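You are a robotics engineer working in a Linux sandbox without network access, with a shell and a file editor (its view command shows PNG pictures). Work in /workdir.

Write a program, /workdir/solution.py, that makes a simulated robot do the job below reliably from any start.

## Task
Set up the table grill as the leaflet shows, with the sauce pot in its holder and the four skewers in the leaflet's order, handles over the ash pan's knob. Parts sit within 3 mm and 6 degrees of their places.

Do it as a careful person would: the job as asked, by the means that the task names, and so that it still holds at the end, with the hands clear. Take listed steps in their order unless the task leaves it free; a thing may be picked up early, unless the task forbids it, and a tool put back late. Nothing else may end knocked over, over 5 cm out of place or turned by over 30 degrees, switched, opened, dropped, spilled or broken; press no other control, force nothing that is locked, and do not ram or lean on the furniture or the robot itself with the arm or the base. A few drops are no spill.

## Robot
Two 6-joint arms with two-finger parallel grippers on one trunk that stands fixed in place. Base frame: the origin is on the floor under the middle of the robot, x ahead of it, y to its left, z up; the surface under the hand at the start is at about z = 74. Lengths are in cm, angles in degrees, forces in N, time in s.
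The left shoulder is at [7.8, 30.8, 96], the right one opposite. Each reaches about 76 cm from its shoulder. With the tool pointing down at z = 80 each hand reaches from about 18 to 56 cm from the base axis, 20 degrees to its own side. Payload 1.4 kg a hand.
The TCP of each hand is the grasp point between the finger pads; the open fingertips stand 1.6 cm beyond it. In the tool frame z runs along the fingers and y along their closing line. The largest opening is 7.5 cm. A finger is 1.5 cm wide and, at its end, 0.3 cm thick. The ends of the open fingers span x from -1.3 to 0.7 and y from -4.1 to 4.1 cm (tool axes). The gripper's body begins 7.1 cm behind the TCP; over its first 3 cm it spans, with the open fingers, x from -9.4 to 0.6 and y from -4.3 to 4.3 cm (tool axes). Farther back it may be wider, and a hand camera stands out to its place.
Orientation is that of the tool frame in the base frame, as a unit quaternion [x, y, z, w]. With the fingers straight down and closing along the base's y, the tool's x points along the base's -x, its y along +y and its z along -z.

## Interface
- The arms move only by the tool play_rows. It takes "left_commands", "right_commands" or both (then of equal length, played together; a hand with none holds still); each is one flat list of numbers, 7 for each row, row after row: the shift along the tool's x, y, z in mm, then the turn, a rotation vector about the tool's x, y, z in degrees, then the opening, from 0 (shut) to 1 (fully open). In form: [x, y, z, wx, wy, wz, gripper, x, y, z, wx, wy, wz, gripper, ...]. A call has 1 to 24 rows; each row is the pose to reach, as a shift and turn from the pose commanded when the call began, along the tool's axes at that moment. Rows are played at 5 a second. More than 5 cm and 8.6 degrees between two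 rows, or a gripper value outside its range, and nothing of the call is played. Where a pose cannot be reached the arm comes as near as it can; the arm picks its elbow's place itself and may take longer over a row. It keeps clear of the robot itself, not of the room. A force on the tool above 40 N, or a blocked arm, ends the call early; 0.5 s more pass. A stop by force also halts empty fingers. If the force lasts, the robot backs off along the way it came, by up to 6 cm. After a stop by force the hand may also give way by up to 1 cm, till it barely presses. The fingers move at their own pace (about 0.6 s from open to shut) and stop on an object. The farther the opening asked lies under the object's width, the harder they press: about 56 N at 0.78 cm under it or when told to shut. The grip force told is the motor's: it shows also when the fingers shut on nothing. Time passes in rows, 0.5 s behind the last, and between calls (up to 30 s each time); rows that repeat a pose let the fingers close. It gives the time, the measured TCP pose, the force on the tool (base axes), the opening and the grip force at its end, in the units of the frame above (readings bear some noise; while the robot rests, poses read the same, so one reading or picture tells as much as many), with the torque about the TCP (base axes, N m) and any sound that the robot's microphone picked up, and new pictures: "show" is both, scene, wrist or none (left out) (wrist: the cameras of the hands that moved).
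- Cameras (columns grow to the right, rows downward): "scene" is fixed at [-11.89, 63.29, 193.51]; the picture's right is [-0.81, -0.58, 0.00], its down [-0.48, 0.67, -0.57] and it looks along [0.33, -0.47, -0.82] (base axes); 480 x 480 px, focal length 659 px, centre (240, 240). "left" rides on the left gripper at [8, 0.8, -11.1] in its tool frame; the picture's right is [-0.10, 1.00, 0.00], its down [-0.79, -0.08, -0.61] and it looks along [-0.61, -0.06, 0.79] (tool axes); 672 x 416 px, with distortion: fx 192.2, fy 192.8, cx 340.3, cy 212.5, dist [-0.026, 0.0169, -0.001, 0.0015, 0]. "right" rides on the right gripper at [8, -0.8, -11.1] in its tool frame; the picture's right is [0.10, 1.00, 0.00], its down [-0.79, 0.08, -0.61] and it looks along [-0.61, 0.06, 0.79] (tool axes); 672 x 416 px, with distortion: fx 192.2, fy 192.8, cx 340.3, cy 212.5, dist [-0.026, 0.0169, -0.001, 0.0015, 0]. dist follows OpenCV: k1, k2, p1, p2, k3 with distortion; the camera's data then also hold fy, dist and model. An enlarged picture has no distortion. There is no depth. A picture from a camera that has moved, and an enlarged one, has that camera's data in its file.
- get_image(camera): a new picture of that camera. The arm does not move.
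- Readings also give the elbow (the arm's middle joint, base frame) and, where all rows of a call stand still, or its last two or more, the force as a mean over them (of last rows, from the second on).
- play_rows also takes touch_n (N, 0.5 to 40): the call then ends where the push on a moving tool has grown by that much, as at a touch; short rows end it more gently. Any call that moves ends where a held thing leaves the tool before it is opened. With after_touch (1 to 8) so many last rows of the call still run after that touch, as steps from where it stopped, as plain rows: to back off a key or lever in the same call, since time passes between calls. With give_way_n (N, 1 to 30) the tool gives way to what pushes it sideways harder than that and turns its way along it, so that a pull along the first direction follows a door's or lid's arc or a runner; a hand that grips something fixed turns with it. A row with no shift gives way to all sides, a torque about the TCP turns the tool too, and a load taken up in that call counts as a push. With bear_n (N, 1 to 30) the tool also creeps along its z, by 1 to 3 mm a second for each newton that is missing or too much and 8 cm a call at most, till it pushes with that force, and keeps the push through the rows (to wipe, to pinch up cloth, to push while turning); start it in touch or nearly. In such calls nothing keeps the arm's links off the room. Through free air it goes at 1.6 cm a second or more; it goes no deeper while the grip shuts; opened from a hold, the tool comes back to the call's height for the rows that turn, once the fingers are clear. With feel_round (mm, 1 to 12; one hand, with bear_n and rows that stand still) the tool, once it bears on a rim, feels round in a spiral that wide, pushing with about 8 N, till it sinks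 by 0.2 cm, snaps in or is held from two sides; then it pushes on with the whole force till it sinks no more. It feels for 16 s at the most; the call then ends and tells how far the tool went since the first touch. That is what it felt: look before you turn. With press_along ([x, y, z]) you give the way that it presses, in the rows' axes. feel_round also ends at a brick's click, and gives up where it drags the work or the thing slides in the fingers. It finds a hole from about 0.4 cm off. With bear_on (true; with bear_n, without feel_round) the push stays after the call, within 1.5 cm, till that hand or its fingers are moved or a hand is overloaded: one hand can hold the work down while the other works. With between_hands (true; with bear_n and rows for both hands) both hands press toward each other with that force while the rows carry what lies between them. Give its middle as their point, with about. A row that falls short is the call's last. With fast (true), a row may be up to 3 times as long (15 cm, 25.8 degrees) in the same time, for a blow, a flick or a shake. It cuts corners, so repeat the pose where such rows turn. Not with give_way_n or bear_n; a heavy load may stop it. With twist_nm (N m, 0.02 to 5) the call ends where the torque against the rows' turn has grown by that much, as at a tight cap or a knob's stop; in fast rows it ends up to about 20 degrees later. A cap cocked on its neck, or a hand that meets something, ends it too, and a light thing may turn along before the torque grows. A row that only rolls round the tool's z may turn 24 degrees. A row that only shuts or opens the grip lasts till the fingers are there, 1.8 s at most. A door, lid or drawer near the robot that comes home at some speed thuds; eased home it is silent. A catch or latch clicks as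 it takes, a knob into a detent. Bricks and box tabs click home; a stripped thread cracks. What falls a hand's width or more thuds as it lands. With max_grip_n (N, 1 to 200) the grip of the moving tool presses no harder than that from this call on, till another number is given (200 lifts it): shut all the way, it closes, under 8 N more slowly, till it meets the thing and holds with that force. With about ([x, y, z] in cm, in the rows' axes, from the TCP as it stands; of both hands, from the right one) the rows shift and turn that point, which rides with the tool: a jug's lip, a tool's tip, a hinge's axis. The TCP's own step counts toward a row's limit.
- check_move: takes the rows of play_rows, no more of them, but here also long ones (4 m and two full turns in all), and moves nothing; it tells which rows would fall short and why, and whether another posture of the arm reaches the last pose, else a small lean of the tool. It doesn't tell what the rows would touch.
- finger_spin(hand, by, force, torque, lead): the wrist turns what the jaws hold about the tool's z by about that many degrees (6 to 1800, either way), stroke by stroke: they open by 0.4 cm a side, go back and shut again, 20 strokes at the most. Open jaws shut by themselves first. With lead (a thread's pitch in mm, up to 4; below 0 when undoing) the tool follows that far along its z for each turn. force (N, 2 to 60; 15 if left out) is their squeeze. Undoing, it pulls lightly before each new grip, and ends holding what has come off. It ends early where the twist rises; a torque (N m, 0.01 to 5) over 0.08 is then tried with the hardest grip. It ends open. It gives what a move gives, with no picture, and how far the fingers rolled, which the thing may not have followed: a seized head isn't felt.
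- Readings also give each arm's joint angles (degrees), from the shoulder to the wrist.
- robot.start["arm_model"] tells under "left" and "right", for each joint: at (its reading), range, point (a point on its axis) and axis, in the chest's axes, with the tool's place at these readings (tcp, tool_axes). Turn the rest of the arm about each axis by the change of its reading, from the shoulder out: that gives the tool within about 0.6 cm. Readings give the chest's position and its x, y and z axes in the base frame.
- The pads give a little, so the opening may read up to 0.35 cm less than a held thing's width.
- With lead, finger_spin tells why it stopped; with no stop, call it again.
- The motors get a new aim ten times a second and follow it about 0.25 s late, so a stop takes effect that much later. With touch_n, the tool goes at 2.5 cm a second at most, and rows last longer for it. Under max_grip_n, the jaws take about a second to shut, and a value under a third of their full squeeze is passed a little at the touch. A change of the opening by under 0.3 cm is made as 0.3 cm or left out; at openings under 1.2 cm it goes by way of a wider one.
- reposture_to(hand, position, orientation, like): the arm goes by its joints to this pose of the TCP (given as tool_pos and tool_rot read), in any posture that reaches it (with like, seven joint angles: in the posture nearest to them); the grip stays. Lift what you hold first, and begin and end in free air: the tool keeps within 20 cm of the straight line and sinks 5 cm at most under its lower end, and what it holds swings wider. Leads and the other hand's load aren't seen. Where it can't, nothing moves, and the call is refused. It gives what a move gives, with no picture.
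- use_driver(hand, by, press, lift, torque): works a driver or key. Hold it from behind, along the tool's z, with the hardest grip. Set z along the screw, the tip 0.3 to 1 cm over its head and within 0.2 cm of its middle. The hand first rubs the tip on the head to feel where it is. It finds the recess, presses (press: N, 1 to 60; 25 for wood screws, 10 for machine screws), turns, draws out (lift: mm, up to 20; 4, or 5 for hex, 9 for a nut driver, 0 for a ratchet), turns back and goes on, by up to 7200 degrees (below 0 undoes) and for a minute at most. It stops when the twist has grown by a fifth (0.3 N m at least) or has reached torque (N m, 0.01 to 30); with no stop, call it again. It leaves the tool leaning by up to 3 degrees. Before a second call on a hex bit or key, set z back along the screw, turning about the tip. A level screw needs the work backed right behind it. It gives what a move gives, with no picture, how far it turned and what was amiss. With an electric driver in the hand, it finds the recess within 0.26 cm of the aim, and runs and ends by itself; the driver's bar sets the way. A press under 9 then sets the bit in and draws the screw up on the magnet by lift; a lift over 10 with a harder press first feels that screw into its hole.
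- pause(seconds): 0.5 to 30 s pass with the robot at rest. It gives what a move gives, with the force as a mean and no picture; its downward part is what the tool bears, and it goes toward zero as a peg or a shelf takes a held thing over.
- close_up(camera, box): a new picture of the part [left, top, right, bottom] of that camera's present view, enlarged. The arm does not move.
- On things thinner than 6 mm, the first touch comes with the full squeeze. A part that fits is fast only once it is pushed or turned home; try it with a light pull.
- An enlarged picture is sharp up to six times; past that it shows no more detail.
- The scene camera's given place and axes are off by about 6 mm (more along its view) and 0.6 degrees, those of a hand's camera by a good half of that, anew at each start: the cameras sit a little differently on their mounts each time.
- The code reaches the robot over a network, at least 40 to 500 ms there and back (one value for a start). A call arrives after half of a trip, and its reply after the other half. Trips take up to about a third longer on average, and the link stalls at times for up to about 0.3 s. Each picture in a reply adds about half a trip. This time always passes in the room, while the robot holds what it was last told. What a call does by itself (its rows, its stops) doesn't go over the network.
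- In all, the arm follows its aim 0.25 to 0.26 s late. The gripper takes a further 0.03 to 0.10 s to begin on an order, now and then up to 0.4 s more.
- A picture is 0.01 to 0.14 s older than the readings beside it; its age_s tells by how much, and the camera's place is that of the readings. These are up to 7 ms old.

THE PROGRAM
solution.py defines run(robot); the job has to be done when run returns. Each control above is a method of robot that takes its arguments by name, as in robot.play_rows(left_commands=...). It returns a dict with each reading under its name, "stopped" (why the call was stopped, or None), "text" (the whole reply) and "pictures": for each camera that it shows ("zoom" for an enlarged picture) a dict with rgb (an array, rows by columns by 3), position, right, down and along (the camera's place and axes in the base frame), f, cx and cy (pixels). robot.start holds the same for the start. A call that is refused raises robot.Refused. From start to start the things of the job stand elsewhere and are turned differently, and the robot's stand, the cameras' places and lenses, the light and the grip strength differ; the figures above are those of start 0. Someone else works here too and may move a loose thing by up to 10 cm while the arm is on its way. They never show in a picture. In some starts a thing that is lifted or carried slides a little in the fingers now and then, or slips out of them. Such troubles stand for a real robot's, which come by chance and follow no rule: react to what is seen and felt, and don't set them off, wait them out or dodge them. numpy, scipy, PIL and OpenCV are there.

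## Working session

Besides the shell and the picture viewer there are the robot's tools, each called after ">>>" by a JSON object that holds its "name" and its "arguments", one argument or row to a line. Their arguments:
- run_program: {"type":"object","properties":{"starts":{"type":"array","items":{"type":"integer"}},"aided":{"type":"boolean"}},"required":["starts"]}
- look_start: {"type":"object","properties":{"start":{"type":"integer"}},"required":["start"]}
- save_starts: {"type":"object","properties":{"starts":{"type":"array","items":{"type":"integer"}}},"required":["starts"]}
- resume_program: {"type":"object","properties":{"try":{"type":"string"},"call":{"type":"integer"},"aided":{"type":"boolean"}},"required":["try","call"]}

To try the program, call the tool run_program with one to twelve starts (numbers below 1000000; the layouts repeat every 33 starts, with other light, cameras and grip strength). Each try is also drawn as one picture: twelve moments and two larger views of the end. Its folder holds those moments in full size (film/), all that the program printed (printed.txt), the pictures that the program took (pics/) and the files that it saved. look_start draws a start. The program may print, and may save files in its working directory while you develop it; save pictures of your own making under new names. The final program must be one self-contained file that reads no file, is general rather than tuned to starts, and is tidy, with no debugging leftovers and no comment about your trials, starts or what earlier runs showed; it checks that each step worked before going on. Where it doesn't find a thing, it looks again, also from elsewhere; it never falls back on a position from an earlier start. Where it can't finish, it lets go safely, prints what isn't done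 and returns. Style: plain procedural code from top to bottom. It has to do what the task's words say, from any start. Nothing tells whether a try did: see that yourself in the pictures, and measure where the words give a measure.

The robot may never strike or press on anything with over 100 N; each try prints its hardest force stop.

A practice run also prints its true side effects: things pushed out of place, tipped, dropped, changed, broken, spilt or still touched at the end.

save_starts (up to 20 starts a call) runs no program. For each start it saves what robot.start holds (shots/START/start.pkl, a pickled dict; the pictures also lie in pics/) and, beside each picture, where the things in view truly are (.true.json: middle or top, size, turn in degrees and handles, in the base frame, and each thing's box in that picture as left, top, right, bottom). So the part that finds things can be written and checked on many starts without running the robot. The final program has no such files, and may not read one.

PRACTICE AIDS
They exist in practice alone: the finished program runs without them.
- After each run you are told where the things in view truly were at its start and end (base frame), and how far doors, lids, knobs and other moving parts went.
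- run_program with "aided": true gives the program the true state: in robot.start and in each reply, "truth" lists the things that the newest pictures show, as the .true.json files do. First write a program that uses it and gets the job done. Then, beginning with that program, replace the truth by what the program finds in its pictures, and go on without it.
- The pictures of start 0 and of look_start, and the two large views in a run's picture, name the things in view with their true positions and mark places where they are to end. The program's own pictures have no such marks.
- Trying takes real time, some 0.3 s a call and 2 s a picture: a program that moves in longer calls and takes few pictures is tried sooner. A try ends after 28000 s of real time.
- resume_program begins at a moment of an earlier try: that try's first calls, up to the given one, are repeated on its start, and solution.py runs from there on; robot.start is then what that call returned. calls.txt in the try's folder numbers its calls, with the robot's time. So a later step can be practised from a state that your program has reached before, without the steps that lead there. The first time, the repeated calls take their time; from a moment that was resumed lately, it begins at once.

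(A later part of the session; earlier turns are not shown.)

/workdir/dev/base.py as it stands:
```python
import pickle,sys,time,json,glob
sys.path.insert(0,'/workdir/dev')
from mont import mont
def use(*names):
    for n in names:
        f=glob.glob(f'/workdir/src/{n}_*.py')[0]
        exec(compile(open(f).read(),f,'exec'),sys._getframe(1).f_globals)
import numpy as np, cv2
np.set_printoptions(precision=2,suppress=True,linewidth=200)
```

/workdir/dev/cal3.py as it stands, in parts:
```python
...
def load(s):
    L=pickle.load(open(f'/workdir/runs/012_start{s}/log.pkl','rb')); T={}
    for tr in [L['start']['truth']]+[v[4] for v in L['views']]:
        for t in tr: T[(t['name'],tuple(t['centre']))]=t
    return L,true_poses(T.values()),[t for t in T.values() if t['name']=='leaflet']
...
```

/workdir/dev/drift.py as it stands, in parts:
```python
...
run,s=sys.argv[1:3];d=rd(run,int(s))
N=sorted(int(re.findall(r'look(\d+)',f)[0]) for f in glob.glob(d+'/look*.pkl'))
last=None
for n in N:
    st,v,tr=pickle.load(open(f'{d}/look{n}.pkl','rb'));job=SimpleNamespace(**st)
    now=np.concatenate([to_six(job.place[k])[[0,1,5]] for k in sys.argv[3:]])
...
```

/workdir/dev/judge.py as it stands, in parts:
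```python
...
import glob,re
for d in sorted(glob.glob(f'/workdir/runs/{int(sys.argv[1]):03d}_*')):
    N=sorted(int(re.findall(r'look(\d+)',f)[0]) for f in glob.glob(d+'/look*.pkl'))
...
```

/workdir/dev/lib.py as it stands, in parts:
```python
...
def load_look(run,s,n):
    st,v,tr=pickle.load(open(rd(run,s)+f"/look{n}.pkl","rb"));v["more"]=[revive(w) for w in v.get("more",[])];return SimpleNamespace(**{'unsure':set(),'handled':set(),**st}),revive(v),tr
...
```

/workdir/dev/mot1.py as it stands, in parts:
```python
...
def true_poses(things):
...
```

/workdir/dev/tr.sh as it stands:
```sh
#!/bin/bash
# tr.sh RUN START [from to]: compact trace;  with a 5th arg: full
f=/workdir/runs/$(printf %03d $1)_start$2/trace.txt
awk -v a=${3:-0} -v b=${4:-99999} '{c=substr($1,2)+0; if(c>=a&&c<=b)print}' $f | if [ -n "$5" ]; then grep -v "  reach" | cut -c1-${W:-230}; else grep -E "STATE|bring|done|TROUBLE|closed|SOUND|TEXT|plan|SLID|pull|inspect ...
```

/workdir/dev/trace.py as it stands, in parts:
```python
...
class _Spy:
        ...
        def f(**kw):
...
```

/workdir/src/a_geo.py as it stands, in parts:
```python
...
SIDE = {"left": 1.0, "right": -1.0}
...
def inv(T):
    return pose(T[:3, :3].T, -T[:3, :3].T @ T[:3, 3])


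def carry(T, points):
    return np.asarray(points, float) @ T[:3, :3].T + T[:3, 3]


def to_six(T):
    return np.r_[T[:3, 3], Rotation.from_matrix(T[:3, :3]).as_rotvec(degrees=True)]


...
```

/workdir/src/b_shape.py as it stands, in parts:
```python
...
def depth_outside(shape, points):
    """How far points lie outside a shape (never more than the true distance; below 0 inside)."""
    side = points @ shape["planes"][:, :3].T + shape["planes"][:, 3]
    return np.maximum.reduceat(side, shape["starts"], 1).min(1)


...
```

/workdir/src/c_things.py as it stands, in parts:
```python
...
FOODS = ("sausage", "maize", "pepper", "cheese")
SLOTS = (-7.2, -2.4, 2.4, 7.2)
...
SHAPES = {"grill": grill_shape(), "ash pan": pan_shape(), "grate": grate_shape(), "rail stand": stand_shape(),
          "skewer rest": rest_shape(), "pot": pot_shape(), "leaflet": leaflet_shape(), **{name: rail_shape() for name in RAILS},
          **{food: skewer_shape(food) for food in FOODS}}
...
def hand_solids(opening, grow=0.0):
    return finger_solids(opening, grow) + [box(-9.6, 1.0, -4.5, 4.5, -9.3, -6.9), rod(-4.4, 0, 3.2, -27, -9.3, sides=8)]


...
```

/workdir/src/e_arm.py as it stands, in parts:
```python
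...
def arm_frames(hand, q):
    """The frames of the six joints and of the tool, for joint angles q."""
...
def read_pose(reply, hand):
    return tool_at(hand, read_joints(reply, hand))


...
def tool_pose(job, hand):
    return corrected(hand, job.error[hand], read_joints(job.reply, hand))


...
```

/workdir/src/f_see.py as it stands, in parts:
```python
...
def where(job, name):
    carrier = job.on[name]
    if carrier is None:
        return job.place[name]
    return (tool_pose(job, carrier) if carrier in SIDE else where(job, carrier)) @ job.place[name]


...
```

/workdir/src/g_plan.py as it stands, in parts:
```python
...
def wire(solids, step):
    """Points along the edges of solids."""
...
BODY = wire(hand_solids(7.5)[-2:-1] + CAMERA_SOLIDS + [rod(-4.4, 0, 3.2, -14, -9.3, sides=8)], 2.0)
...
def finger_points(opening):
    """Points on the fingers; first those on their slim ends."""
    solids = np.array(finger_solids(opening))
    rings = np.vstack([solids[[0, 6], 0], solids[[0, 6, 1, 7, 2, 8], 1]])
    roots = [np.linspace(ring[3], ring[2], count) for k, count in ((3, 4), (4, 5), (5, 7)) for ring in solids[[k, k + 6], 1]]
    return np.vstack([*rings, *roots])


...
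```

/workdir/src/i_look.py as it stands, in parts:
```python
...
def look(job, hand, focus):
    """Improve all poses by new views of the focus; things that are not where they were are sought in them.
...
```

View /workdir/view/a.png

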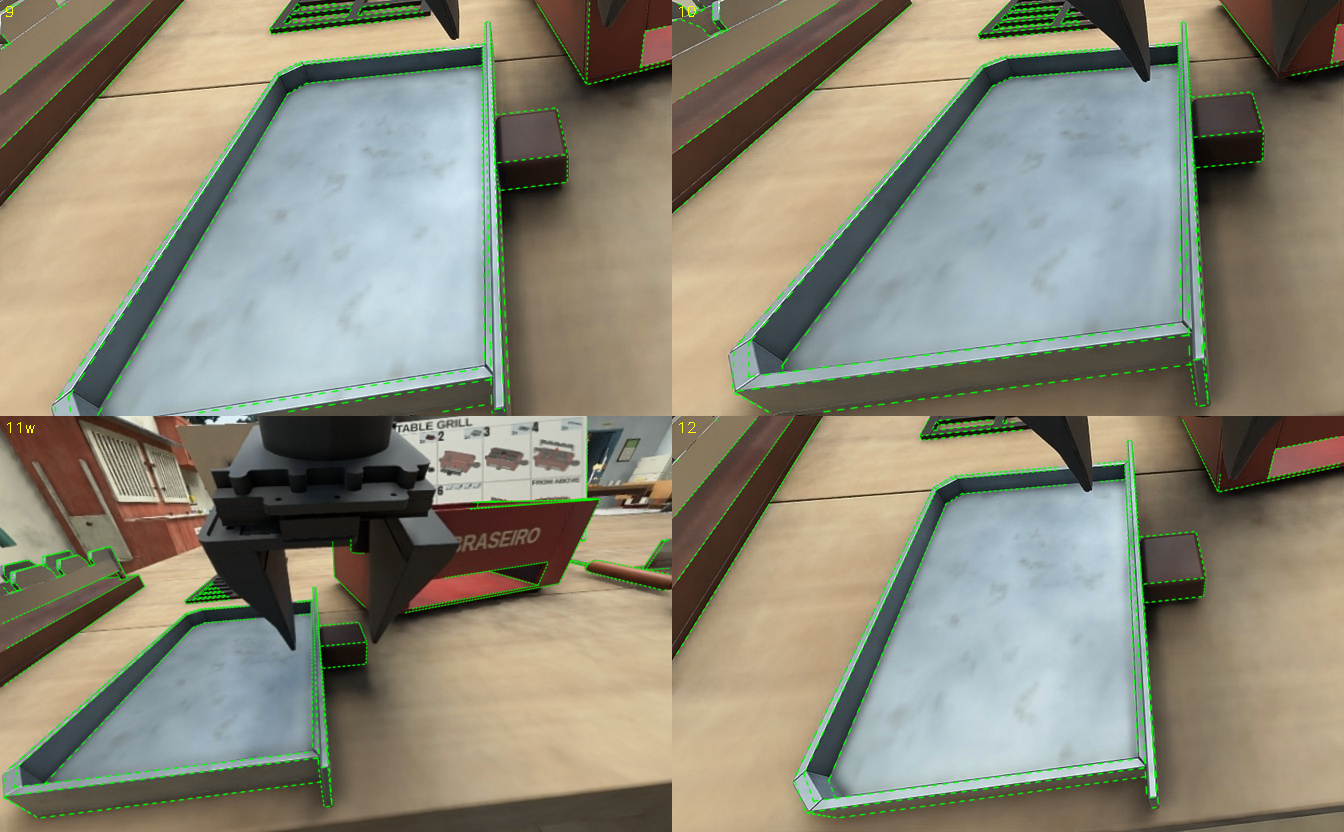

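```bash
cd /workdir/dev; cat > /tmp/t.py <<'E'
from lib import *
for n in (11,14):
    job,v,tr=load_look(30,17,n)
    T=v['tool'];print('tool',T[:3,3],'z',T[:3,2],'x',T[:3,0],'joints',v['joints'])
    F=arm_frames('left',v['joints']);print([np.round(f[:3,3],1).tolist() for f in F])
    P=carry(T,np.vstack([BODY,finger_points(5.4)]))
    for k in job.place:
        W=where(job,k) if job.on[k] not in SIDE else None
        d=depth_outside(SHAPES[k],carry(inv(W),P))
        if d.min()<3: print(k,d.min(),carry(inv(T),P[d.argmin()]))
    print('minx',P[:,0].min(),P[P[:,0].argmin()])
E
./py /tmp/t.py; sed -n 80,100p ../runs/030_start17/calls.txt | head -3; ls ../runs/030_start17/film
```

```text
tool [38.79 11.95 77.02] z [ 0.4   0.01 -0.92] x [-0.92 -0.01 -0.4 ] joints [ 30.8  30.9 118.   12.5 102.4  29. ]
[[6.0, 30.0, 96.0], [7.7, 29.0, 96.0], [19.4, 22.0, 118.7], [34.6, 12.9, 100.8], [36.7, 11.7, 93.8], [36.7, 11.7, 93.8], [38.9, 12.1, 76.7]]
grill 1.3797405324141607 [-4.59 -2.9  -4.  ]
ash pan 0.7231607560090345 [ 0.52 -2.7   1.55]
minx 24.40522020658985 [24.41 13.69 85.17]
tool [38.96 11.69 78.47] z [ 0.2  -0.01 -0.98] x [-0.98 -0.01 -0.2 ] joints [ 27.8  35.7 104.2  31.1  94.7  27.4]
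[[6.0, 30.0, 96.0], [7.8, 29.1, 96.0], [21.4, 21.9, 117.4], [39.4, 12.4, 102.6], [40.4, 11.8, 95.3], [40.4, 11.8, 95.3], [39.0, 11.8, 78.1]]
grill 1.1501003203977618 [-4.59 -2.9  -4.  ]
ash pan 1.043764729125051 [ 0.52 -2.7   1.55]
minx 26.56951624049732 [26.57 13.82 89.34]
80 209.7 s play_rows
81 213.3 s play_rows
82 216.7 s play_rows
00_0s.png
01_45s.png
02_119s.png
03_159s.png
04_228s.png
05_330s.png
06_464s.png
07_647s.png
08_897s.png
09_1054s.png
10_1241s.png
11_1414s.png
```

```bash
cd /workdir/dev; cat > /tmp/t.py <<'E'
from lib import *
from scipy.spatial import cKDTree
for n in (11,14):
    job,v,tr=load_look(30,17,n)
    T=v['tool']
    H=wire(hand_solids(5.4),0.15);P=carry(T,H)
    G=wire(SHAPES['grill']['bulk'],0.15);Gw=carry(where(job,'grill'),G)
    d,i=cKDTree(Gw).query(P);k=d.argmin();print(n,'dist',d[k],'hand pt',H[k],'grill pt',G[i[k]],'in tool',carry(inv(T),Gw[i[k]]))
    L=carry(inv(T),Gw);near=L[(np.abs(L[:,1])<7)&(L[:,0]>-12)&(G[:,2]>9.1)]
    print(near[np.argsort(-near[:,0])][::12][:12])
    W=true_poses(tr);print('true grill-pan',to_six(inv(W['ash pan'])@W['grill']),'est',to_six(inv(where(job,'ash pan'))@where(job,'grill')))
E
./py /tmp/t.py; python3 -c "
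import cv2
a=cv2.imread('/workdir/runs/030_start17/film/04_228s.png');print(a.shape);cv2.imwrite('/workdir/view/a.png',cv2.resize(a,None,fx=2,fy=2,interpolation=cv2.INTER_CUBIC))"
```

```text
11 dist 1.2662707823470956 hand pt [-6.1 -2.9 -4.9] grill pt [-11.91  -5.88   9.2 ] in tool [-6.75 -2.96 -3.82]
[[-6.35 -3.98 -4.  ]
 [-6.61 -5.43 -3.91]
 [-6.75 -2.85 -3.82]
 [-6.83 -2.51 -3.78]
 [-6.95 -3.85 -3.74]
 [-7.1  -3.66 -3.67]
 [-7.29 -3.75 -3.59]
 [-7.69 -4.08 -3.42]
 [-8.03 -3.63 -3.27]
 [-8.3  -3.58 -3.15]
 [-8.7  -3.49 -2.97]
 [-9.51 -3.32 -2.62]]
true grill-pan [ 12.28 -14.77   0.     0.     0.   -80.  ] est [ 12.25 -14.97   0.1   -0.15  -0.14 -79.31]
14 dist 1.2904609328666157 hand pt [-5.34 -2.9  -4.45] grill pt [-11.   -6.5   9.2] in tool [-5.82 -3.71 -3.57]
[[-5.82 -3.71 -3.57]
 [-6.06 -3.68 -3.52]
 [-6.23 -4.02 -3.48]
 [-6.31 -4.53 -3.46]
 [-6.42 -5.26 -3.42]
 [-6.54 -6.89 -3.37]
 [-6.7  -1.92 -3.41]
 [-7.1  -3.88 -3.3 ]
 [-7.48 -3.45 -3.23]
 [-7.83 -2.14 -3.17]
 [-8.02 -2.55 -3.13]
 [-8.84 -3.6  -2.94]]
true grill-pan [ 12.78 -15.06   0.     0.     0.   -82.  ] est [ 12.81 -15.26   0.12  -0.16  -0.16 -81.7 ]
(400, 640, 3)
```

View /workdir/view/a.png

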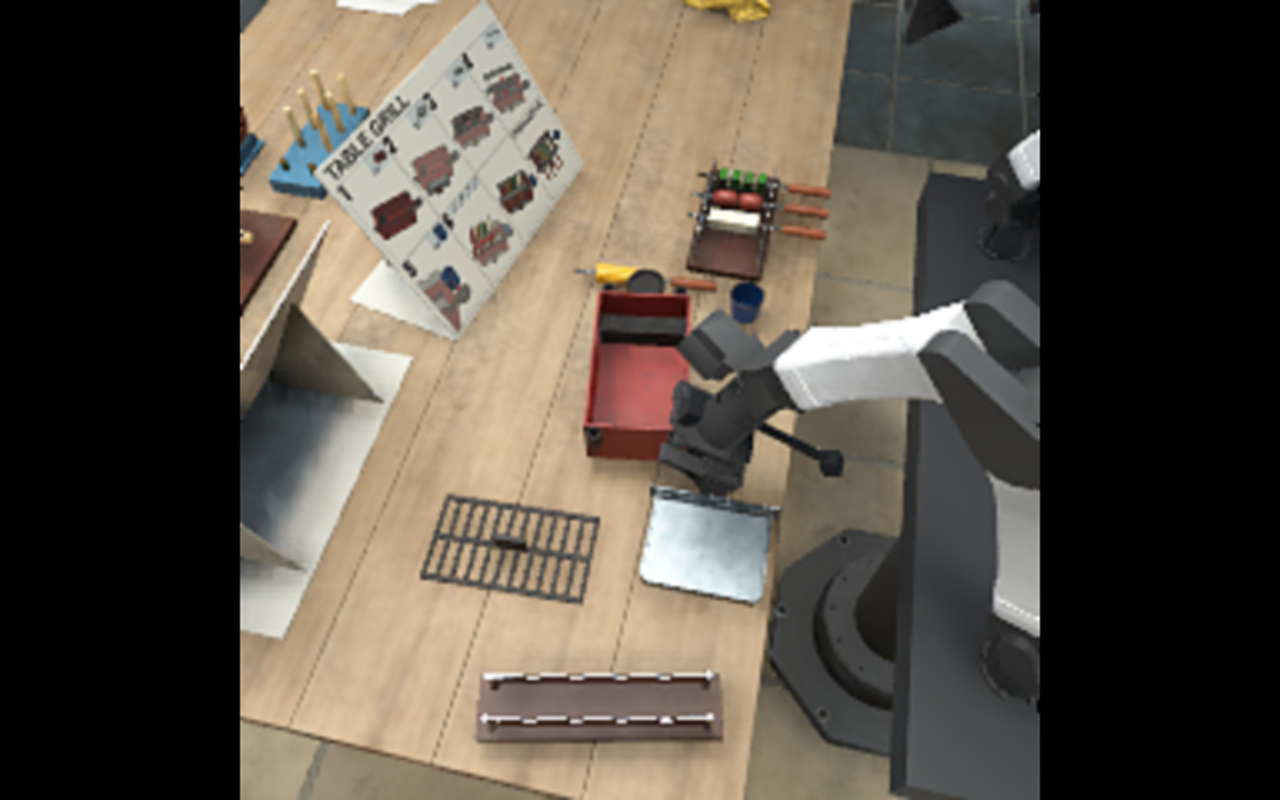

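```bash
cd /workdir/dev; W=250 ./tr.sh 30 61 590 612 f | sed -E 's/(skewe|leafl|rail |first|secon|ash p|grate) [0-9.]+\/[0-9]+ //g'; echo; W=250 ./tr.sh 30 61 800 889 f | sed -E 's/(skewe|leafl|rail |first|secon|ash p|grate) [0-9.]+\/[0-9]+ //g' | grep -v -E "register|blade"
```

```text
[595 1398 1443] look 96 rl corr 0.07 0.1 *grill 0.81/6072 *sausa 0.78/2211 peppe 0.40/527  | sausage true [-7.21 -3.51 14.6 ] err [-0.02  0.04  0.06] yaw -0.1 tilt 1 est 0.2
[595 1398 1443] home grill sausage 2.80 [0.02 0.09]
[601 1410 1462] look 97 rl corr 0.03 0.1 *grill 0.83/5691 *sausa 0.80/2163 peppe 0.38/480  | sausage true [-7.21 -3.51 12.6 ] err [0.01 0.1  0.08] yaw -0.1 tilt 2 est 0.1
[601 1410 1462] home grill sausage 0.80 [0.06 0.08]
[609 1424 1478]   blade sausage 0.70 0.34 [677.62 691.46]
[609 1424 1478] look 98 rl corr 0.09 0.2 *grill 0.80/6641 *sausa 0.78/2736 peppe 0.36/453  | sausage true [-7.1  -3.23 11.7 ] err [-0.06  0.08  0.14] yaw -0.3 tilt 0 est 0.2
[609 1424 1478] done sausage [0.06 0.31 0.04 0.32]
[609 1424 1478] STATE sausage

[802 1838 1885] look 131 rl corr 0.08 0.1 *grill 0.80/4053 *chees 0.75/2064  | cheese true [ 7.2  -3.62 14.2 ] err [-0.03 -0.    0.14] yaw -0.8 tilt 1 est 0.5
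[802 1838 1885] home grill cheese 2.80 [0.16 0.34]
[807 1848 1896] look 132 rl corr 0.04 0.0 *grill 0.80/4097 *chees 0.76/1939  | cheese true [ 7.23 -3.52 12.4 ] err [0.05 0.02 0.1 ] yaw 0.0 tilt 1 est 0.2
[807 1848 1896] home grill cheese 0.80 [0.1  0.14]
[815 1861 1909] look 133 rl corr 0.05 0.1 *grill 0.78/4807 *chees 0.80/2551  | cheese true [ 7.25 -3.21 11.7 ] err [ 0.   -0.05  0.14] yaw 0.0 tilt 0 est 0.9
[815 1861 1909] done cheese [0.05 0.2  0.03 0.9 ]
[815 1861 1909] STATE cheese
[820 1870 1916] look 134 rl corr 0.09 0.1 *chees 0.82/2618 
[824 1877 1922] look 135 rl corr 0.05 0.1 *chees 0.78/2611 
[824 1877 1922] home cheese None 3.60 [0.12 0.14]
[828 1883 1928] look 136 rl corr 0.07 0.1 *chees 0.77/2472 
[828 1883 1928] home cheese None 0 [0.17 0.21]
[829 1886 1931] closed cheese 1.50 [0.12 0.13 0.19 0.08 0.38 0.05]
[836 1901 1953] look 137 rl corr 0.06 0.2 *grill 0.79/4021 *chees 0.77/1938  | cheese true [ 7.31 -3.34 12.7 ] err [ 0.04 -0.03  0.07] yaw -0.3 tilt 1 est 0.1
[836 1901 1953] home grill cheese 0.80 [0.22 0.18]
[840 1906 1960] look 138 rl corr 0.07 0.2 *grill 0.79/3997 *chees 0.78/1921  | cheese true [ 7.36 -3.47 12.3 ] err [-0.02 -0.06  0.11] yaw -0.1 tilt 1 est 0.3
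[840 1906 1960] home grill cheese 0.80 [0.17 0.24]
[846 1918 1973] look 139 rl corr 0.03 0.0 *grill 0.79/4043 *chees 0.79/1927  | cheese true [ 7.23 -3.52 12.4 ] err [-0.05 -0.04  0.06] yaw -0.8 tilt 1 est 0.1
[846 1918 1973] home grill cheese 0.80 [0.11 0.15]
[854 1931 1986] look 140 rl corr 0.07 0.1 *grill 0.79/4512 *chees 0.78/2695  | cheese true [ 7.21 -3.84 11.7 ] err [0.01 0.01 0.14] yaw -0.8 tilt 0 est 0.5
[854 1931 1986] done cheese [ 0.01 -0.36  0.04  0.53]
[854 1931 1986] STATE cheese
[859 1938 1993] look 141 rl corr 0.05 0.1 *chees 0.79/2614 
[863 1945 2000] look 142 rl corr 0.04 0.1 *chees 0.78/2628 
[863 1945 2000] home cheese None 3.60 [0.16 0.17]
[867 1951 2006] look 143 rl corr 0.11 0.3 *chees 0.77/2443 
[867 1951 2006] home cheese None 0 [0.13 0.07]
[868 1954 2009] closed cheese 1.50 [ 0.03 -0.11  0.06 -0.09  0.21  0.18]
[875 1969 2031] look 144 rl corr 0.11 0.3 *grill 0.78/3999 *chees 0.79/1918  | cheese true [ 7.27 -3.43 12.4 ] err [0.05 0.   0.14] yaw -0.1 tilt 1 est 0.3
[875 1969 2031] home grill cheese 0.80 [0.15 0.12]
[881 1981 2046] look 145 rl corr 0.02 0.1 *grill 0.78/4015 *chees 0.79/1916  | cheese true [ 7.23 -3.52 12.5 ] err [-0.04 -0.03  0.09] yaw -0.9 tilt 1 est 0.2
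[881 1981 2046] home grill cheese 0.80 [0.09 0.05]
[889 1994 2061] look 146 rl corr 0.03 0.1 *grill 0.79/4548 *chees 0.80/2613  | cheese true [ 7.22 -3.3  11.7 ] err [-0.01  0.02  0.13] yaw -0.5 tilt 0 est 0.4
[889 1994 2061] done cheese [0.04 0.19 0.03 0.67]
[889 1994 2061] STATE cheese
[889 1994 2061] STATE None
```

```bash
cd /workdir/dev; cat > skstat.py <<'E'
# skstat.py RUN: skewer's estimated place at the last held look and after the release
from lib import *
import re
rows=[]
for d in sorted(glob.glob(f'/workdir/runs/{int(sys.argv[1]):03d}_*')):
    N=sorted(int(re.findall(r'look(\d+)',f)[0]) for f in glob.glob(d+'/look*.pkl'));prev=None
    for n in N:
        st,v,tr=pickle.load(open(f'{d}/look{n}.pkl','rb'));job=SimpleNamespace(**st)
        if prev is not None:
            for f in FOODS:
                if prev.on.get(f) in SIDE and job.on.get(f)=='grill':
                    h=prev.on[f];a=inv(where(prev,'grill'))@where(prev,f);b=job.place[f];g=inv(where(prev,'grill'))@tool_pose(prev,h)
                    lag=read_pose(prev.reply,h)[:3,3]-prev.aim[h][:3,3]
                    s=SLOTS[job.order.index(f)]
                    print(d[-3:],n,f[:4],h[0],'before',a[:3,3]-[s,0,11.8],'tilt %.1f'%np.degrees(a[2,1]),'after',b[:2,3]-[s,0],'dy %.2f'%(b[1,3]-a[1,3]),'z',g[:3,2],'xy %.1f'%g[1,0],'lag',lag@where(prev,'grill')[:3,:3],'r %.0f'%np.hypot(*(tool_pose(prev,h)[:2,3]-[6,30*SIDE[h]])))
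                    rows.append([b[0,3]-s,b[1,3],b[1,3]-a[1,3]])
        prev=job
rows=np.array(rows);print(len(rows),rows.mean(0),rows.std(0))
E
./py skstat.py 30
```

```text
t10 76 saus r before [0.09 0.04 0.9 ] tilt -0.0 after [0.06 0.16] dy 0.12 z [ 0.    0.06 -1.  ] xy -1.0 lag [0.06 0.02 0.02] r 34
t10 84 maiz r before [-0.05  0.03  0.7 ] tilt 0.0 after [-0.03  0.17] dy 0.13 z [ 0.    0.01 -1.  ] xy -1.0 lag [-0.07 -0.03 -0.15] r 35
t10 92 pepp r before [ 0.05 -0.03  0.87] tilt -0.1 after [ 0.04 -0.07] dy -0.05 z [ 0.    0.08 -1.  ] xy -1.0 lag [0.03 0.   0.08] r 36
t10 100 chee r before [0.05 0.06 0.7 ] tilt 0.1 after [0.14 0.19] dy 0.13 z [-0.  0. -1.] xy -1.0 lag [-0.05  0.04 -0.11] r 38
t10 105 chee r before [-0.02 -0.06  0.93] tilt 0.1 after [0.06 0.15] dy 0.21 z [-0. -0. -1.] xy -1.0 lag [-0.02 -0.01  0.05] r 38
t11 85 saus r before [0.05 0.05 0.96] tilt 0.1 after [-0.01 -0.11] dy -0.15 z [ 0.    0.01 -1.  ] xy -1.0 lag [0.08 0.01 0.06] r 36
t11 93 maiz r before [-0.08 -0.07  0.66] tilt -0.0 after [-0.15 -0.11] dy -0.04 z [-0.    0.01 -1.  ] xy -1.0 lag [-0.05 -0.04 -0.12] r 37
t11 100 pepp r before [0.01 0.09 0.98] tilt 0.3 after [0.05 0.11] dy 0.02 z [ 0.    0.01 -1.  ] xy -1.0 lag [ 0.03 -0.01  0.13] r 38
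t11 108 chee r before [-0.02  0.06  0.86] tilt -0.2 after [-0.07 -0.01] dy -0.07 z [-0.    0.01 -1.  ] xy -1.0 lag [0.03 0.05 0.09] r 40
t15 69 saus r before [-0.05 -0.04  0.74] tilt -0.1 after [-0.04  0.09] dy 0.13 z [ 0.    0.02 -1.  ] xy -1.0 lag [ 0.02 -0.    0.01] r 37
t15 76 maiz r before [ 0.04 -0.03  0.76] tilt -0.1 after [-0.    0.07] dy 0.09 z [ 0.    0.07 -1.  ] xy -1.0 lag [-0.02 -0.   -0.01] r 36
t15 83 pepp r before [-0.04  0.01  0.81] tilt -0.2 after [-0.03  0.12] dy 0.11 z [ 0.    0.01 -1.  ] xy -1.0 lag [0.01 0.04 0.03] r 35
t15 93 chee r before [-0.    0.01  0.7 ] tilt -0.0 after [0.   0.15] dy 0.13 z [-0.    0.22 -0.98] xy -1.0 lag [-0.03  0.01 -0.1 ] r 35
t17 80 saus r before [ 0.04 -0.03  0.9 ] tilt -0.0 after [-0.02  0.04] dy 0.06 z [-0.    0.21 -0.98] xy -1.0 lag [0.07 0.04 0.15] r 42
t17 87 maiz r before [-0.   -0.05  0.55] tilt -0.3 after [-0.05  0.08] dy 0.13 z [ 0.    0.43 -0.9 ] xy -0.9 lag [-0.   -0.03 -0.15] r 41
t17 96 pepp r before [0.08 0.05 0.62] tilt -0.2 after [0.12 0.25] dy 0.20 z [ 0.    0.22 -0.98] xy -1.0 lag [-0.04  0.06 -0.17] r 40
t17 101 pepp r before [ 0.07 -0.05  0.87] tilt -0.1 after [ 0.16 -0.18] dy -0.12 z [-0.    0.2  -0.98] xy -1.0 lag [-0.01 -0.06  0.06] r 40
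t17 108 pepp r before [-0.02 -0.04  0.68] tilt -0.0 after [-0.02  0.11] dy 0.15 z [-0.    0.2  -0.98] xy -1.0 lag [ 0.04 -0.02 -0.06] r 40
t17 116 chee r before [ 0.01 -0.14  0.84] tilt -0.0 after [-0.02  0.04] dy 0.18 z [ 0.    0.28 -0.96] xy -1.0 lag [ 0.03 -0.1   0.08] r 39
t18 74 saus r before [0.03 0.07 0.86] tilt 0.0 after [0.02 0.19] dy 0.12 z [ 0.    0.01 -1.  ] xy -1.0 lag [-0.02  0.08  0.09] r 37
t18 82 maiz r before [-0.06  0.03  0.75] tilt -0.1 after [-0.08  0.13] dy 0.10 z [-0.    0.01 -1.  ] xy -1.0 lag [ 0.05 -0.01 -0.05] r 37
t18 91 pepp r before [-0.08  0.09  0.9 ] tilt 0.1 after [-0.02  0.31] dy 0.22 z [ 0.    0.02 -1.  ] xy -1.0 lag [-0.03  0.06  0.09] r 38
t18 97 pepp r before [-0.02 -0.03  0.85] tilt -0.0 after [-0.    0.09] dy 0.12 z [ 0. -0. -1.] xy -1.0 lag [-0.01  0.01  0.04] r 38
t18 106 chee r before [0.08 0.01 0.74] tilt -0.0 after [0.11 0.  ] dy -0.01 z [-0.    0.21 -0.98] xy -1.0 lag [-0.    0.02 -0.08] r 40
t19 69 saus r before [0.03 0.01 0.84] tilt 0.1 after [ 0.08 -0.12] dy -0.13 z [ 0.    0.4  -0.92] xy -0.9 lag [ 0.02 -0.04 -0.02] r 50
t19 85 maiz l before [0.04 0.08 0.85] tilt 0.4 after [0.16 0.07] dy -0.00 z [-0.01  0.57 -0.82] xy -0.8 lag [0.03 0.04 0.01] r 33
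t19 95 pepp r before [ 0.07 -0.04  0.75] tilt -0.2 after [0.02 0.11] dy 0.16 z [ 0.    0.41 -0.91] xy -0.9 lag [0.06 0.03 0.04] r 46
t19 103 chee r before [-0.04  0.08  0.75] tilt 0.1 after [-0.04  0.26] dy 0.18 z [ 0.    0.21 -0.98] xy -1.0 lag [ 0.    0.03 -0.05] r 45
t19 108 chee l before [ 0.06 -0.04  0.7 ] tilt -0.5 after [ 0.08 -0.01] dy 0.02 z [ 0. -0. -1.] xy 1.0 lag [-0.06  0.05  0.01] r 42
t20 91 saus r before [-0.03 -0.05  0.68] tilt -0.2 after [-0.01  0.32] dy 0.37 z [-0.    0.01 -1.  ] xy -1.0 lag [-0.03 -0.08 -0.07] r 28
t20 96 saus r before [ 0.04 -0.07  0.68] tilt 0.0 after [0.05 0.16] dy 0.23 z [ 0. -0. -1.] xy -1.0 lag [-0.04 -0.09 -0.14] r 28
t20 103 maiz r before [-0.04  0.01  0.68] tilt -0.0 after [-0.04  0.07] dy 0.05 z [-0.    0.02 -1.  ] xy -1.0 lag [-0.03  0.02 -0.12] r 29
t20 110 pepp r before [0.   0.01 0.86] tilt 0.1 after [0.02 0.05] dy 0.03 z [ 0.    0.01 -1.  ] xy -1.0 lag [-0.01  0.03  0.04] r 31
t20 117 chee r before [0.01 0.06 1.06] tilt 0.3 after [-0.01  0.16] dy 0.11 z [-0.    0.01 -1.  ] xy -1.0 lag [-0.02  0.    0.22] r 33
t23 70 saus r before [-0.07  0.04  0.91] tilt 0.3 after [-0.01  0.26] dy 0.22 z [ 0.    0.02 -1.  ] xy -1.0 lag [0.02 0.03 0.03] r 35
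t23 75 saus r before [0.01 0.01 0.67] tilt 0.1 after [-0.01  0.08] dy 0.07 z [-0.  0. -1.] xy -1.0 lag [-0.04  0.01 -0.15] r 35
t23 83 maiz r before [0.09 0.04 0.75] tilt 0.0 after [0.04 0.06] dy 0.02 z [ 0.    0.02 -1.  ] xy -1.0 lag [ 0.06  0.03 -0.08] r 34
t23 90 pepp r before [-0.04 -0.    0.89] tilt 0.0 after [0.04 0.28] dy 0.29 z [ 0.    0.01 -1.  ] xy -1.0 lag [-0.07 -0.06 -0.  ] r 34
t23 95 pepp r before [-0.01 -0.11  0.72] tilt -0.0 after [0.03 0.07] dy 0.18 z [-0.   -0.01 -1.  ] xy -1.0 lag [-0.02 -0.09 -0.09] r 34
t23 105 chee r before [ 0.07 -0.07  0.89] tilt -0.1 after [0.01 0.15] dy 0.21 z [-0.    0.01 -1.  ] xy -1.0 lag [ 0.01 -0.03  0.08] r 35
t61 98 saus r before [-0.    0.05  0.88] tilt 0.0 after [0.06 0.31] dy 0.26 z [-0.34  0.01 -0.94] xy -1.0 lag [-0.05  0.03  0.06] r 40
t61 103 saus l before [-0.07 -0.02  0.75] tilt -0.3 after [-0.01  0.07] dy 0.09 z [-0.   -0.01 -1.  ] xy -1.0 lag [-0.   -0.07 -0.02] r 41
t61 112 maiz r before [-0.06  0.    0.67] tilt 0.0 after [ 0.06 -0.09] dy -0.09 z [ 0.    0.03 -1.  ] xy -1.0 lag [-0.    0.09 -0.15] r 39
t61 117 maiz r before [0.06 0.11 0.83] tilt 0.1 after [0.1  0.18] dy 0.06 z [-0.62  0.22 -0.75] xy -1.0 lag [ 0.05  0.06 -0.06] r 39
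t61 126 pepp r before [ 0.02 -0.01  0.71] tilt 0.1 after [0.07 0.12] dy 0.13 z [-0.    0.01 -1.  ] xy -1.0 lag [ 0.04  0.   -0.09] r 34
t61 133 chee r before [ 0.08 -0.04  0.68] tilt -0.2 after [0.05 0.2 ] dy 0.24 z [-0.    0.22 -0.98] xy -1.0 lag [ 0.05 -0.06 -0.09] r 37
t61 140 chee r before [-0.03 -0.1   0.66] tilt 0.0 after [ 0.01 -0.36] dy -0.27 z [ 0.    0.01 -1.  ] xy -1.0 lag [ 0.   -0.07 -0.16] r 37
t61 146 chee r before [-0.01 -0.09  0.78] tilt -0.2 after [0.04 0.19] dy 0.28 z [ 0.  0. -1.] xy -1.0 lag [ 0.02 -0.09  0.01] r 37
48 [0.02 0.09 0.1 ] [0.06 0.13 0.13]
```

```bash
cd /workdir/dev; ./tr.sh 30 19 | grep -v STATE | cut -c1-140 | sed -n '/bring maize/,/bring pepper/p'; a=$(grep -n "left the tool" ../runs/030_start19/trace.txt | head -1 | cut -d: -f1); sed -n "$((a-8)),$((a+62))p" ../runs/030_start19/trace.txt | grep -v "  reach" | cut -c1-170
```

```text
[408 907 995] bring maize 0.69 right 26 True
[420 933 1015] closed maize 1.47 [0.12 0.08 0.06 0.24 0.12 0.03]
[423 940 1025] TEXT ['stopped in row 6 (right hand): the held thing left the tool; the commanded pose is now the measured one']
[423 942 1025] TROUBLE the right arm was stopped: stopped in row 6 (right hand): the held thing left the tool; the commanded pose is now the
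[430 957 1038] bring maize 1.00 right 29 True
[434 968 1046] TROUBLE the maize is not seen where it was
[441 985 1060] bring maize 1.12 right 56 True
[445 997 1068] TROUBLE the maize is not seen where it was
[447 1005 1073] bring maize 1.14 right 24 True
[460 1034 1096] TROUBLE the maize is not seen where it was
[462 1042 1101] bring maize 1.00 left 29 True
[481 1092 1136] closed maize 1.50 [-0.01  0.17  0.03  0.02  0.18  0.07]
[509 1149 1200] done maize [0.16 0.07 0.09 0.35]
[509 1149 1200] bring pepper 0.69 right 25 True
[413 918 1003] look 70 r corr 0.63 0.9 ash p 0.49/298 *maize 0.74/1273 
[416 924 1009] look 71 r corr 0.08 0.2 *maize 0.72/1421 
[416 924 1009] home maize None 3.60 [0.21 0.21]
[419 930 1014] look 72 r corr 0.02 0.2 secon 0.28/204 *maize 0.67/1334 
[419 930 1014] home maize None 0 [0.13 0.13]
[420 933 1015] closed maize 1.47 [0.12 0.08 0.06 0.24 0.12 0.03]
[423 940 1025] TEXT ['stopped in row 6 (right hand): the held thing left the tool; the commanded pose is now the measured one']
[423 942 1025] TROUBLE the right arm was stopped: stopped in row 6 (right hand): the held thing left the tool; the commanded pose is now the measured one
[425 949 1029] STATE maize
[430 957 1036]   register 0 0.76 [ 0.29 -0.09 -0.27  0.59  0.06  0.12]
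[430 957 1036]   locate maize share 0.38 colour 0.25 length 1189 [ 55.23 -13.01  77.28] -99
[430 957 1036]   locate maize share 0.52 colour 0.00 length 927 [ 55.52 -13.11  77.4 ] 79
[430 957 1036]   locate maize share 0.29 colour 0.00 length 1027 [40.15 15.14 85.77] -57
[430 957 1036]   locate maize share 0.36 colour 0.00 length 1226 [45.41  6.76 85.6 ] -58
[430 957 1037]   locate maize share 0.53 colour 0.79 length 760 [ 56.77 -12.14  75.54] -103
[430 957 1037]   locate maize share 0.47 colour 0.69 length 954 [ 55.86 -11.13  75.53] -100
[430 957 1037]   locate maize share 0.19 colour 0.04 length 1649 [38.32 -6.52 75.42] 71
[430 957 1038] STATE maize
[430 957 1038] bring maize 1.00 right 29 True
[434 968 1045]   register 0 0.70 [ 0.05  0.2   0.29 -0.13  0.49 -0.26]
[434 968 1045] look 73 r corr 0.30 0.7 skewe 0.47/4405 *maize 0.17/1190 
[434 968 1046]   locate maize share 0.24 colour 0.18 length 1394 [ 55.9  -13.52  77.24] -100
[434 968 1046]   locate maize share 0.41 colour 0.00 length 662 [ 55.72 -13.5   77.21] 81
[434 968 1046]   locate maize share 0.00 colour 0.00 length 0 [40.39 15.07 85.76] -58
[434 968 1046]   locate maize share 0.00 colour 0.00 length 0 [42.95 11.01 85.74] -58
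[434 968 1046]   locate maize share 0.36 colour 0.05 length 2266 [47.92 -4.97 75.47] 0
[434 968 1046]   locate maize share 0.43 colour 0.03 length 1357 [ 45.3  -22.42  75.46] 161
[434 968 1046]   locate maize share 0.31 colour 0.00 length 150 [ 65.19 -12.93  75.35] 128
[434 968 1046] TROUBLE the maize is not seen where it was
[436 977 1051] STATE maize
[441 985 1059]   register 0 0.76 [ 0.12 -0.01 -0.12  0.15 -0.3   0.07]
[441 985 1059]   locate maize share 0.36 colour 0.17 length 1315 [ 55.34 -13.07  77.23] -97
[441 985 1059]   locate maize share 0.53 colour 0.00 length 1024 [ 55.56 -13.16  77.42] 79
[441 985 1059]   locate maize share 0.31 colour 0.00 length 1069 [40.13 15.46 85.77] -56
[441 985 1059]   locate maize share 0.28 colour 0.00 length 1415 [43.   11.02 85.75] -56
[441 985 1060]   locate maize share 0.56 colour 0.76 length 843 [ 57.01 -12.32  75.59] -102
[441 985 1060]   locate maize share 0.44 colour 0.61 length 912 [ 54.74 -11.02  75.54] -98
[441 985 1060]   locate maize share 0.31 colour 0.03 length 1189 [ 45.95 -23.87  75.4 ] 170
[441 985 1060] STATE maize
[441 985 1060] bring maize 1.12 right 56 True
[445 997 1068]   register 0 0.75 [-0.37  0.    0.11 -0.17 -0.3   0.2 ]
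[445 997 1068] look 74 r corr 0.21 0.5 *maize 0.17/975 
[445 997 1068]   locate maize share 0.57 colour 0.67 length 968 [ 55.65 -13.42  77.42] -97
[445 997 1068]   locate maize share 0.48 colour 0.00 length 614 [ 55.69 -13.36  77.22] 81
[445 997 1068] TROUBLE the maize is not seen where it was
[447 1005 1073] STATE maize
[447 1005 1073] bring maize 1.14 right 24 True
[451 1012 1079]   register 0 0.74 [ 0.15  0.07 -0.07  0.1   0.03 -0.12]
[451 1012 1079] look 75 r corr 0.10 0.3 *maize 0.56/1087 peppe 0.50/1820 
[456 1025 1088] look 76 r corr 0.08 0.1 grate 0.48/505 *maize 0.49/1304 
[456 1025 1088] home maize None 3.60 [0.37 0.15]
[460 1034 1095]   register 0 0.74 [-0.    0.06 -0.    0.07  0.02 -0.01]
[460 1034 1096] look 77 r corr 0.05 0.2 *maize 0.13/1515 
[460 1034 1096]   locate maize share 0.87 colour 0.62 length 1282 [ 54.79 -13.25  77.21] -99
[460 1034 1096]   locate maize share 0.79 colour 0.00 length 766 [ 54.89 -13.24  77.2 ] 81
[460 1034 1096] TROUBLE the maize is not seen where it was
[462 1042 1100] STATE maize
[462 1042 1101] bring maize 1.00 left 29 True
[469 1066 1116]   register 0 0.78 [-0.19  0.02  0.33 -0.13 -0.    0.25]
[469 1066 1117] look 78 l corr 0.41 0.4 *maize 0.82/1396 
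[472 1072 1121] look 79 l corr 0.14 0.2 *maize 0.78/1274 
[472 1072 1121] home maize None 3.60 [0.18 0.14]
```

```bash
cd /workdir/dev; a=$(grep -n "does not go into" ../runs/030_start20/trace.txt | head -1 | cut -d: -f1); sed -n "$((a-48)),$((a+14))p" ../runs/030_start20/trace.txt | grep -v "  reach" | sed -E 's/(skewe|leafl|rail |ash p|grate|sausa|peppe|chees|maize) [0-9.]+\/[0-9]+ //g'| cut -c1-190
```

```text
[332 778 849] look 55 lr corr 0.06 0.2 *grill 0.75/5617 *secon 0.51/3530  | second rail true [-1.46  4.92 12.3 ] err [ 0.05 -0.09  0.06] yaw -0.8 tilt 4 est 3.3
[332 778 849] home grill second rail 3.25 [1.43 1.49]
[336 784 860] look 56 lr corr 0.08 0.0 *grill 0.75/5622 *secon 0.52/3548  | second rail true [-1.46  4.92 12.3 ] err [ 0.05 -0.08  0.11] yaw -0.8 tilt 4 est 3.3
[336 784 860] home grill second rail 3.25 [1.43 1.43]
[340 789 870] look 57 lr corr 0.04 0.1 *grill 0.76/5632 *secon 0.55/3548  | second rail true [-1.46  4.92 12.4 ] err [ 0.04 -0.09  0.06] yaw -0.8 tilt 4 est 3.4
[340 789 870] home grill second rail 3.25 [1.44 1.4 ]
[344 795 882] look 58 lr corr 0.02 0.1 *grill 0.74/6535 *secon 0.61/3656  | second rail true [-1.54  4.98 10.5 ] err [ 0.02 -0.13  0.07] yaw -0.8 tilt 4 est 3.8
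[344 795 882] home grill second rail 1.25 [1.55 1.37]
[348 801 893] look 59 lr corr 0.07 0.1 *grill 0.78/5570 *secon 0.62/3533  | second rail true [-1.54  4.98 12.1 ] err [ 0.12 -0.1   0.06] yaw -1.6 tilt 4 est 3.7
[348 801 893] home grill second rail 3.25 [1.45 1.77]
[352 807 903] look 60 lr corr 0.03 0.1 *grill 0.78/5616 *secon 0.60/3494  | second rail true [-1.46  4.92 12.4 ] err [ 0.04 -0.13  0.04] yaw -1.6 tilt 4 est 3.5
[352 807 903] home grill second rail 3.25 [1.44 1.43]
[356 812 913] look 61 lr corr 0.01 0.0 *grill 0.78/5615 *secon 0.62/3486  | second rail true [-1.46  4.92 12.4 ] err [ 0.03 -0.15  0.05] yaw -0.9 tilt 4 est 3.3
[356 812 913] home grill second rail 3.25 [1.46 1.4 ]
[360 818 924] look 62 lr corr 0.05 0.1 *grill 0.74/6605 *secon 0.63/3608  | second rail true [-1.54  4.98 10.4 ] err [ 0.   -0.12  0.06] yaw -1.6 tilt 4 est 3.9
[360 818 924] home grill second rail 1.25 [1.57 1.49]
[364 824 935] look 63 lr corr 0.04 0.2 *grill 0.79/5590 *secon 0.64/3522  | second rail true [-1.46  4.92 12.  ] err [ 0.02 -0.08  0.06] yaw -1.5 tilt 4 est 3.7
[364 824 935] home grill second rail 3.25 [1.46 1.85]
[368 829 945] look 64 lr corr 0.09 0.1 *grill 0.78/5624 *secon 0.61/3499  | second rail true [-1.46  4.92 12.4 ] err [ 0.03 -0.12  0.11] yaw -0.8 tilt 4 est 3.4
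[368 829 945] home grill second rail 3.25 [1.45 1.35]
[372 835 955] look 65 lr corr 0.03 0.1 *grill 0.78/5640 *secon 0.61/3499  | second rail true [-1.46  4.92 12.4 ] err [ 0.03 -0.08  0.08] yaw -0.8 tilt 4 est 3.4
[372 835 955] home grill second rail 3.25 [1.45 1.38]
[376 841 966] look 66 lr corr 0.05 0.2 *grill 0.75/7081 *secon 0.63/3598  | second rail true [-1.54  4.98 10.4 ] err [ 0.01 -0.1   0.05] yaw -0.7 tilt 4 est 3.5
[376 841 966] home grill second rail 1.25 [1.56 1.44]
[380 847 977] look 67 lr corr 0.04 0.1 *grill 0.79/5729 *secon 0.61/3482  | second rail true [-1.46  4.92 12.4 ] err [ 0.03 -0.06  0.04] yaw -0.6 tilt 4 est 3.3
[380 847 977] home grill second rail 3.25 [1.45 1.41]
[384 852 987] look 68 lr corr 0.02 0.0 *grill 0.79/5648 *secon 0.60/3495  | second rail true [-1.46  4.92 12.4 ] err [ 0.03 -0.05  0.12] yaw -0.6 tilt 4 est 3.4
[384 852 987] home grill second rail 3.25 [1.44 1.34]
[388 858 997] look 69 lr corr 0.08 0.1 *grill 0.79/5710 *secon 0.60/3496  | second rail true [-1.46  4.92 12.5 ] err [ 0.03 -0.02  0.03] yaw -0.6 tilt 4 est 3.4
[388 858 997] home grill second rail 3.25 [1.44 1.34]
[392 864 1008] look 70 lr corr 0.08 0.2 *grill 0.76/6552 *secon 0.62/3617  | second rail true [-1.54  4.98 10.6 ] err [ 0.02 -0.1   0.1 ] yaw -0.6 tilt 4 est 3.6
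[392 864 1008] home grill second rail 1.25 [1.55 1.2 ]
[392 864 1008] TROUBLE the second rail does not go into its place
[394 872 1017] STATE second rail
[394 872 1017] bring second rail 2.73 left 16 True
[399 878 1027]   register 3 0.67 [-0.13 -0.15  0.03  0.35 -0.04  0.08]
[399 878 1028] look 71 lr corr 0.18 0.3 *grill 0.76/5081 *secon 0.63/3206  | second rail true [-0.48  4.8  15.8 ] err [ 0.08 -0.01  0.12] yaw -1.0 tilt 1 est 1.0
[404 890 1042] look 72 lr corr 0.09 0.1 *grill 0.79/5625 *secon 0.63/3486  | second rail true [ 0.    5.22 13.3 ] err [ 0.05 -0.1   0.04] yaw -0.9 tilt 0 est 0.1
[404 890 1042] home grill second rail 3.25 [0.14 0.11]
[408 896 1052] look 73 lr corr 0.08 0.1 *grill 0.78/5760 *secon 0.64/3504  | second rail true [-0.02  4.99 11.4 ] err [ 0.03 -0.06  0.02] yaw -1.1 tilt 0 est 0.3
[408 896 1052] home grill second rail 1.25 [0.08 0.22]
[412 902 1062] look 74 lr corr 0.03 0.1 *grill 0.79/6379 *secon 0.66/3470  | second rail true [-0.02  4.99 10.3 ] err [ 0.04 -0.02  0.1 ] yaw -1.0 tilt 0 est 0.1
[412 902 1062] home grill second rail 0.35 [0.04 0.06]
```

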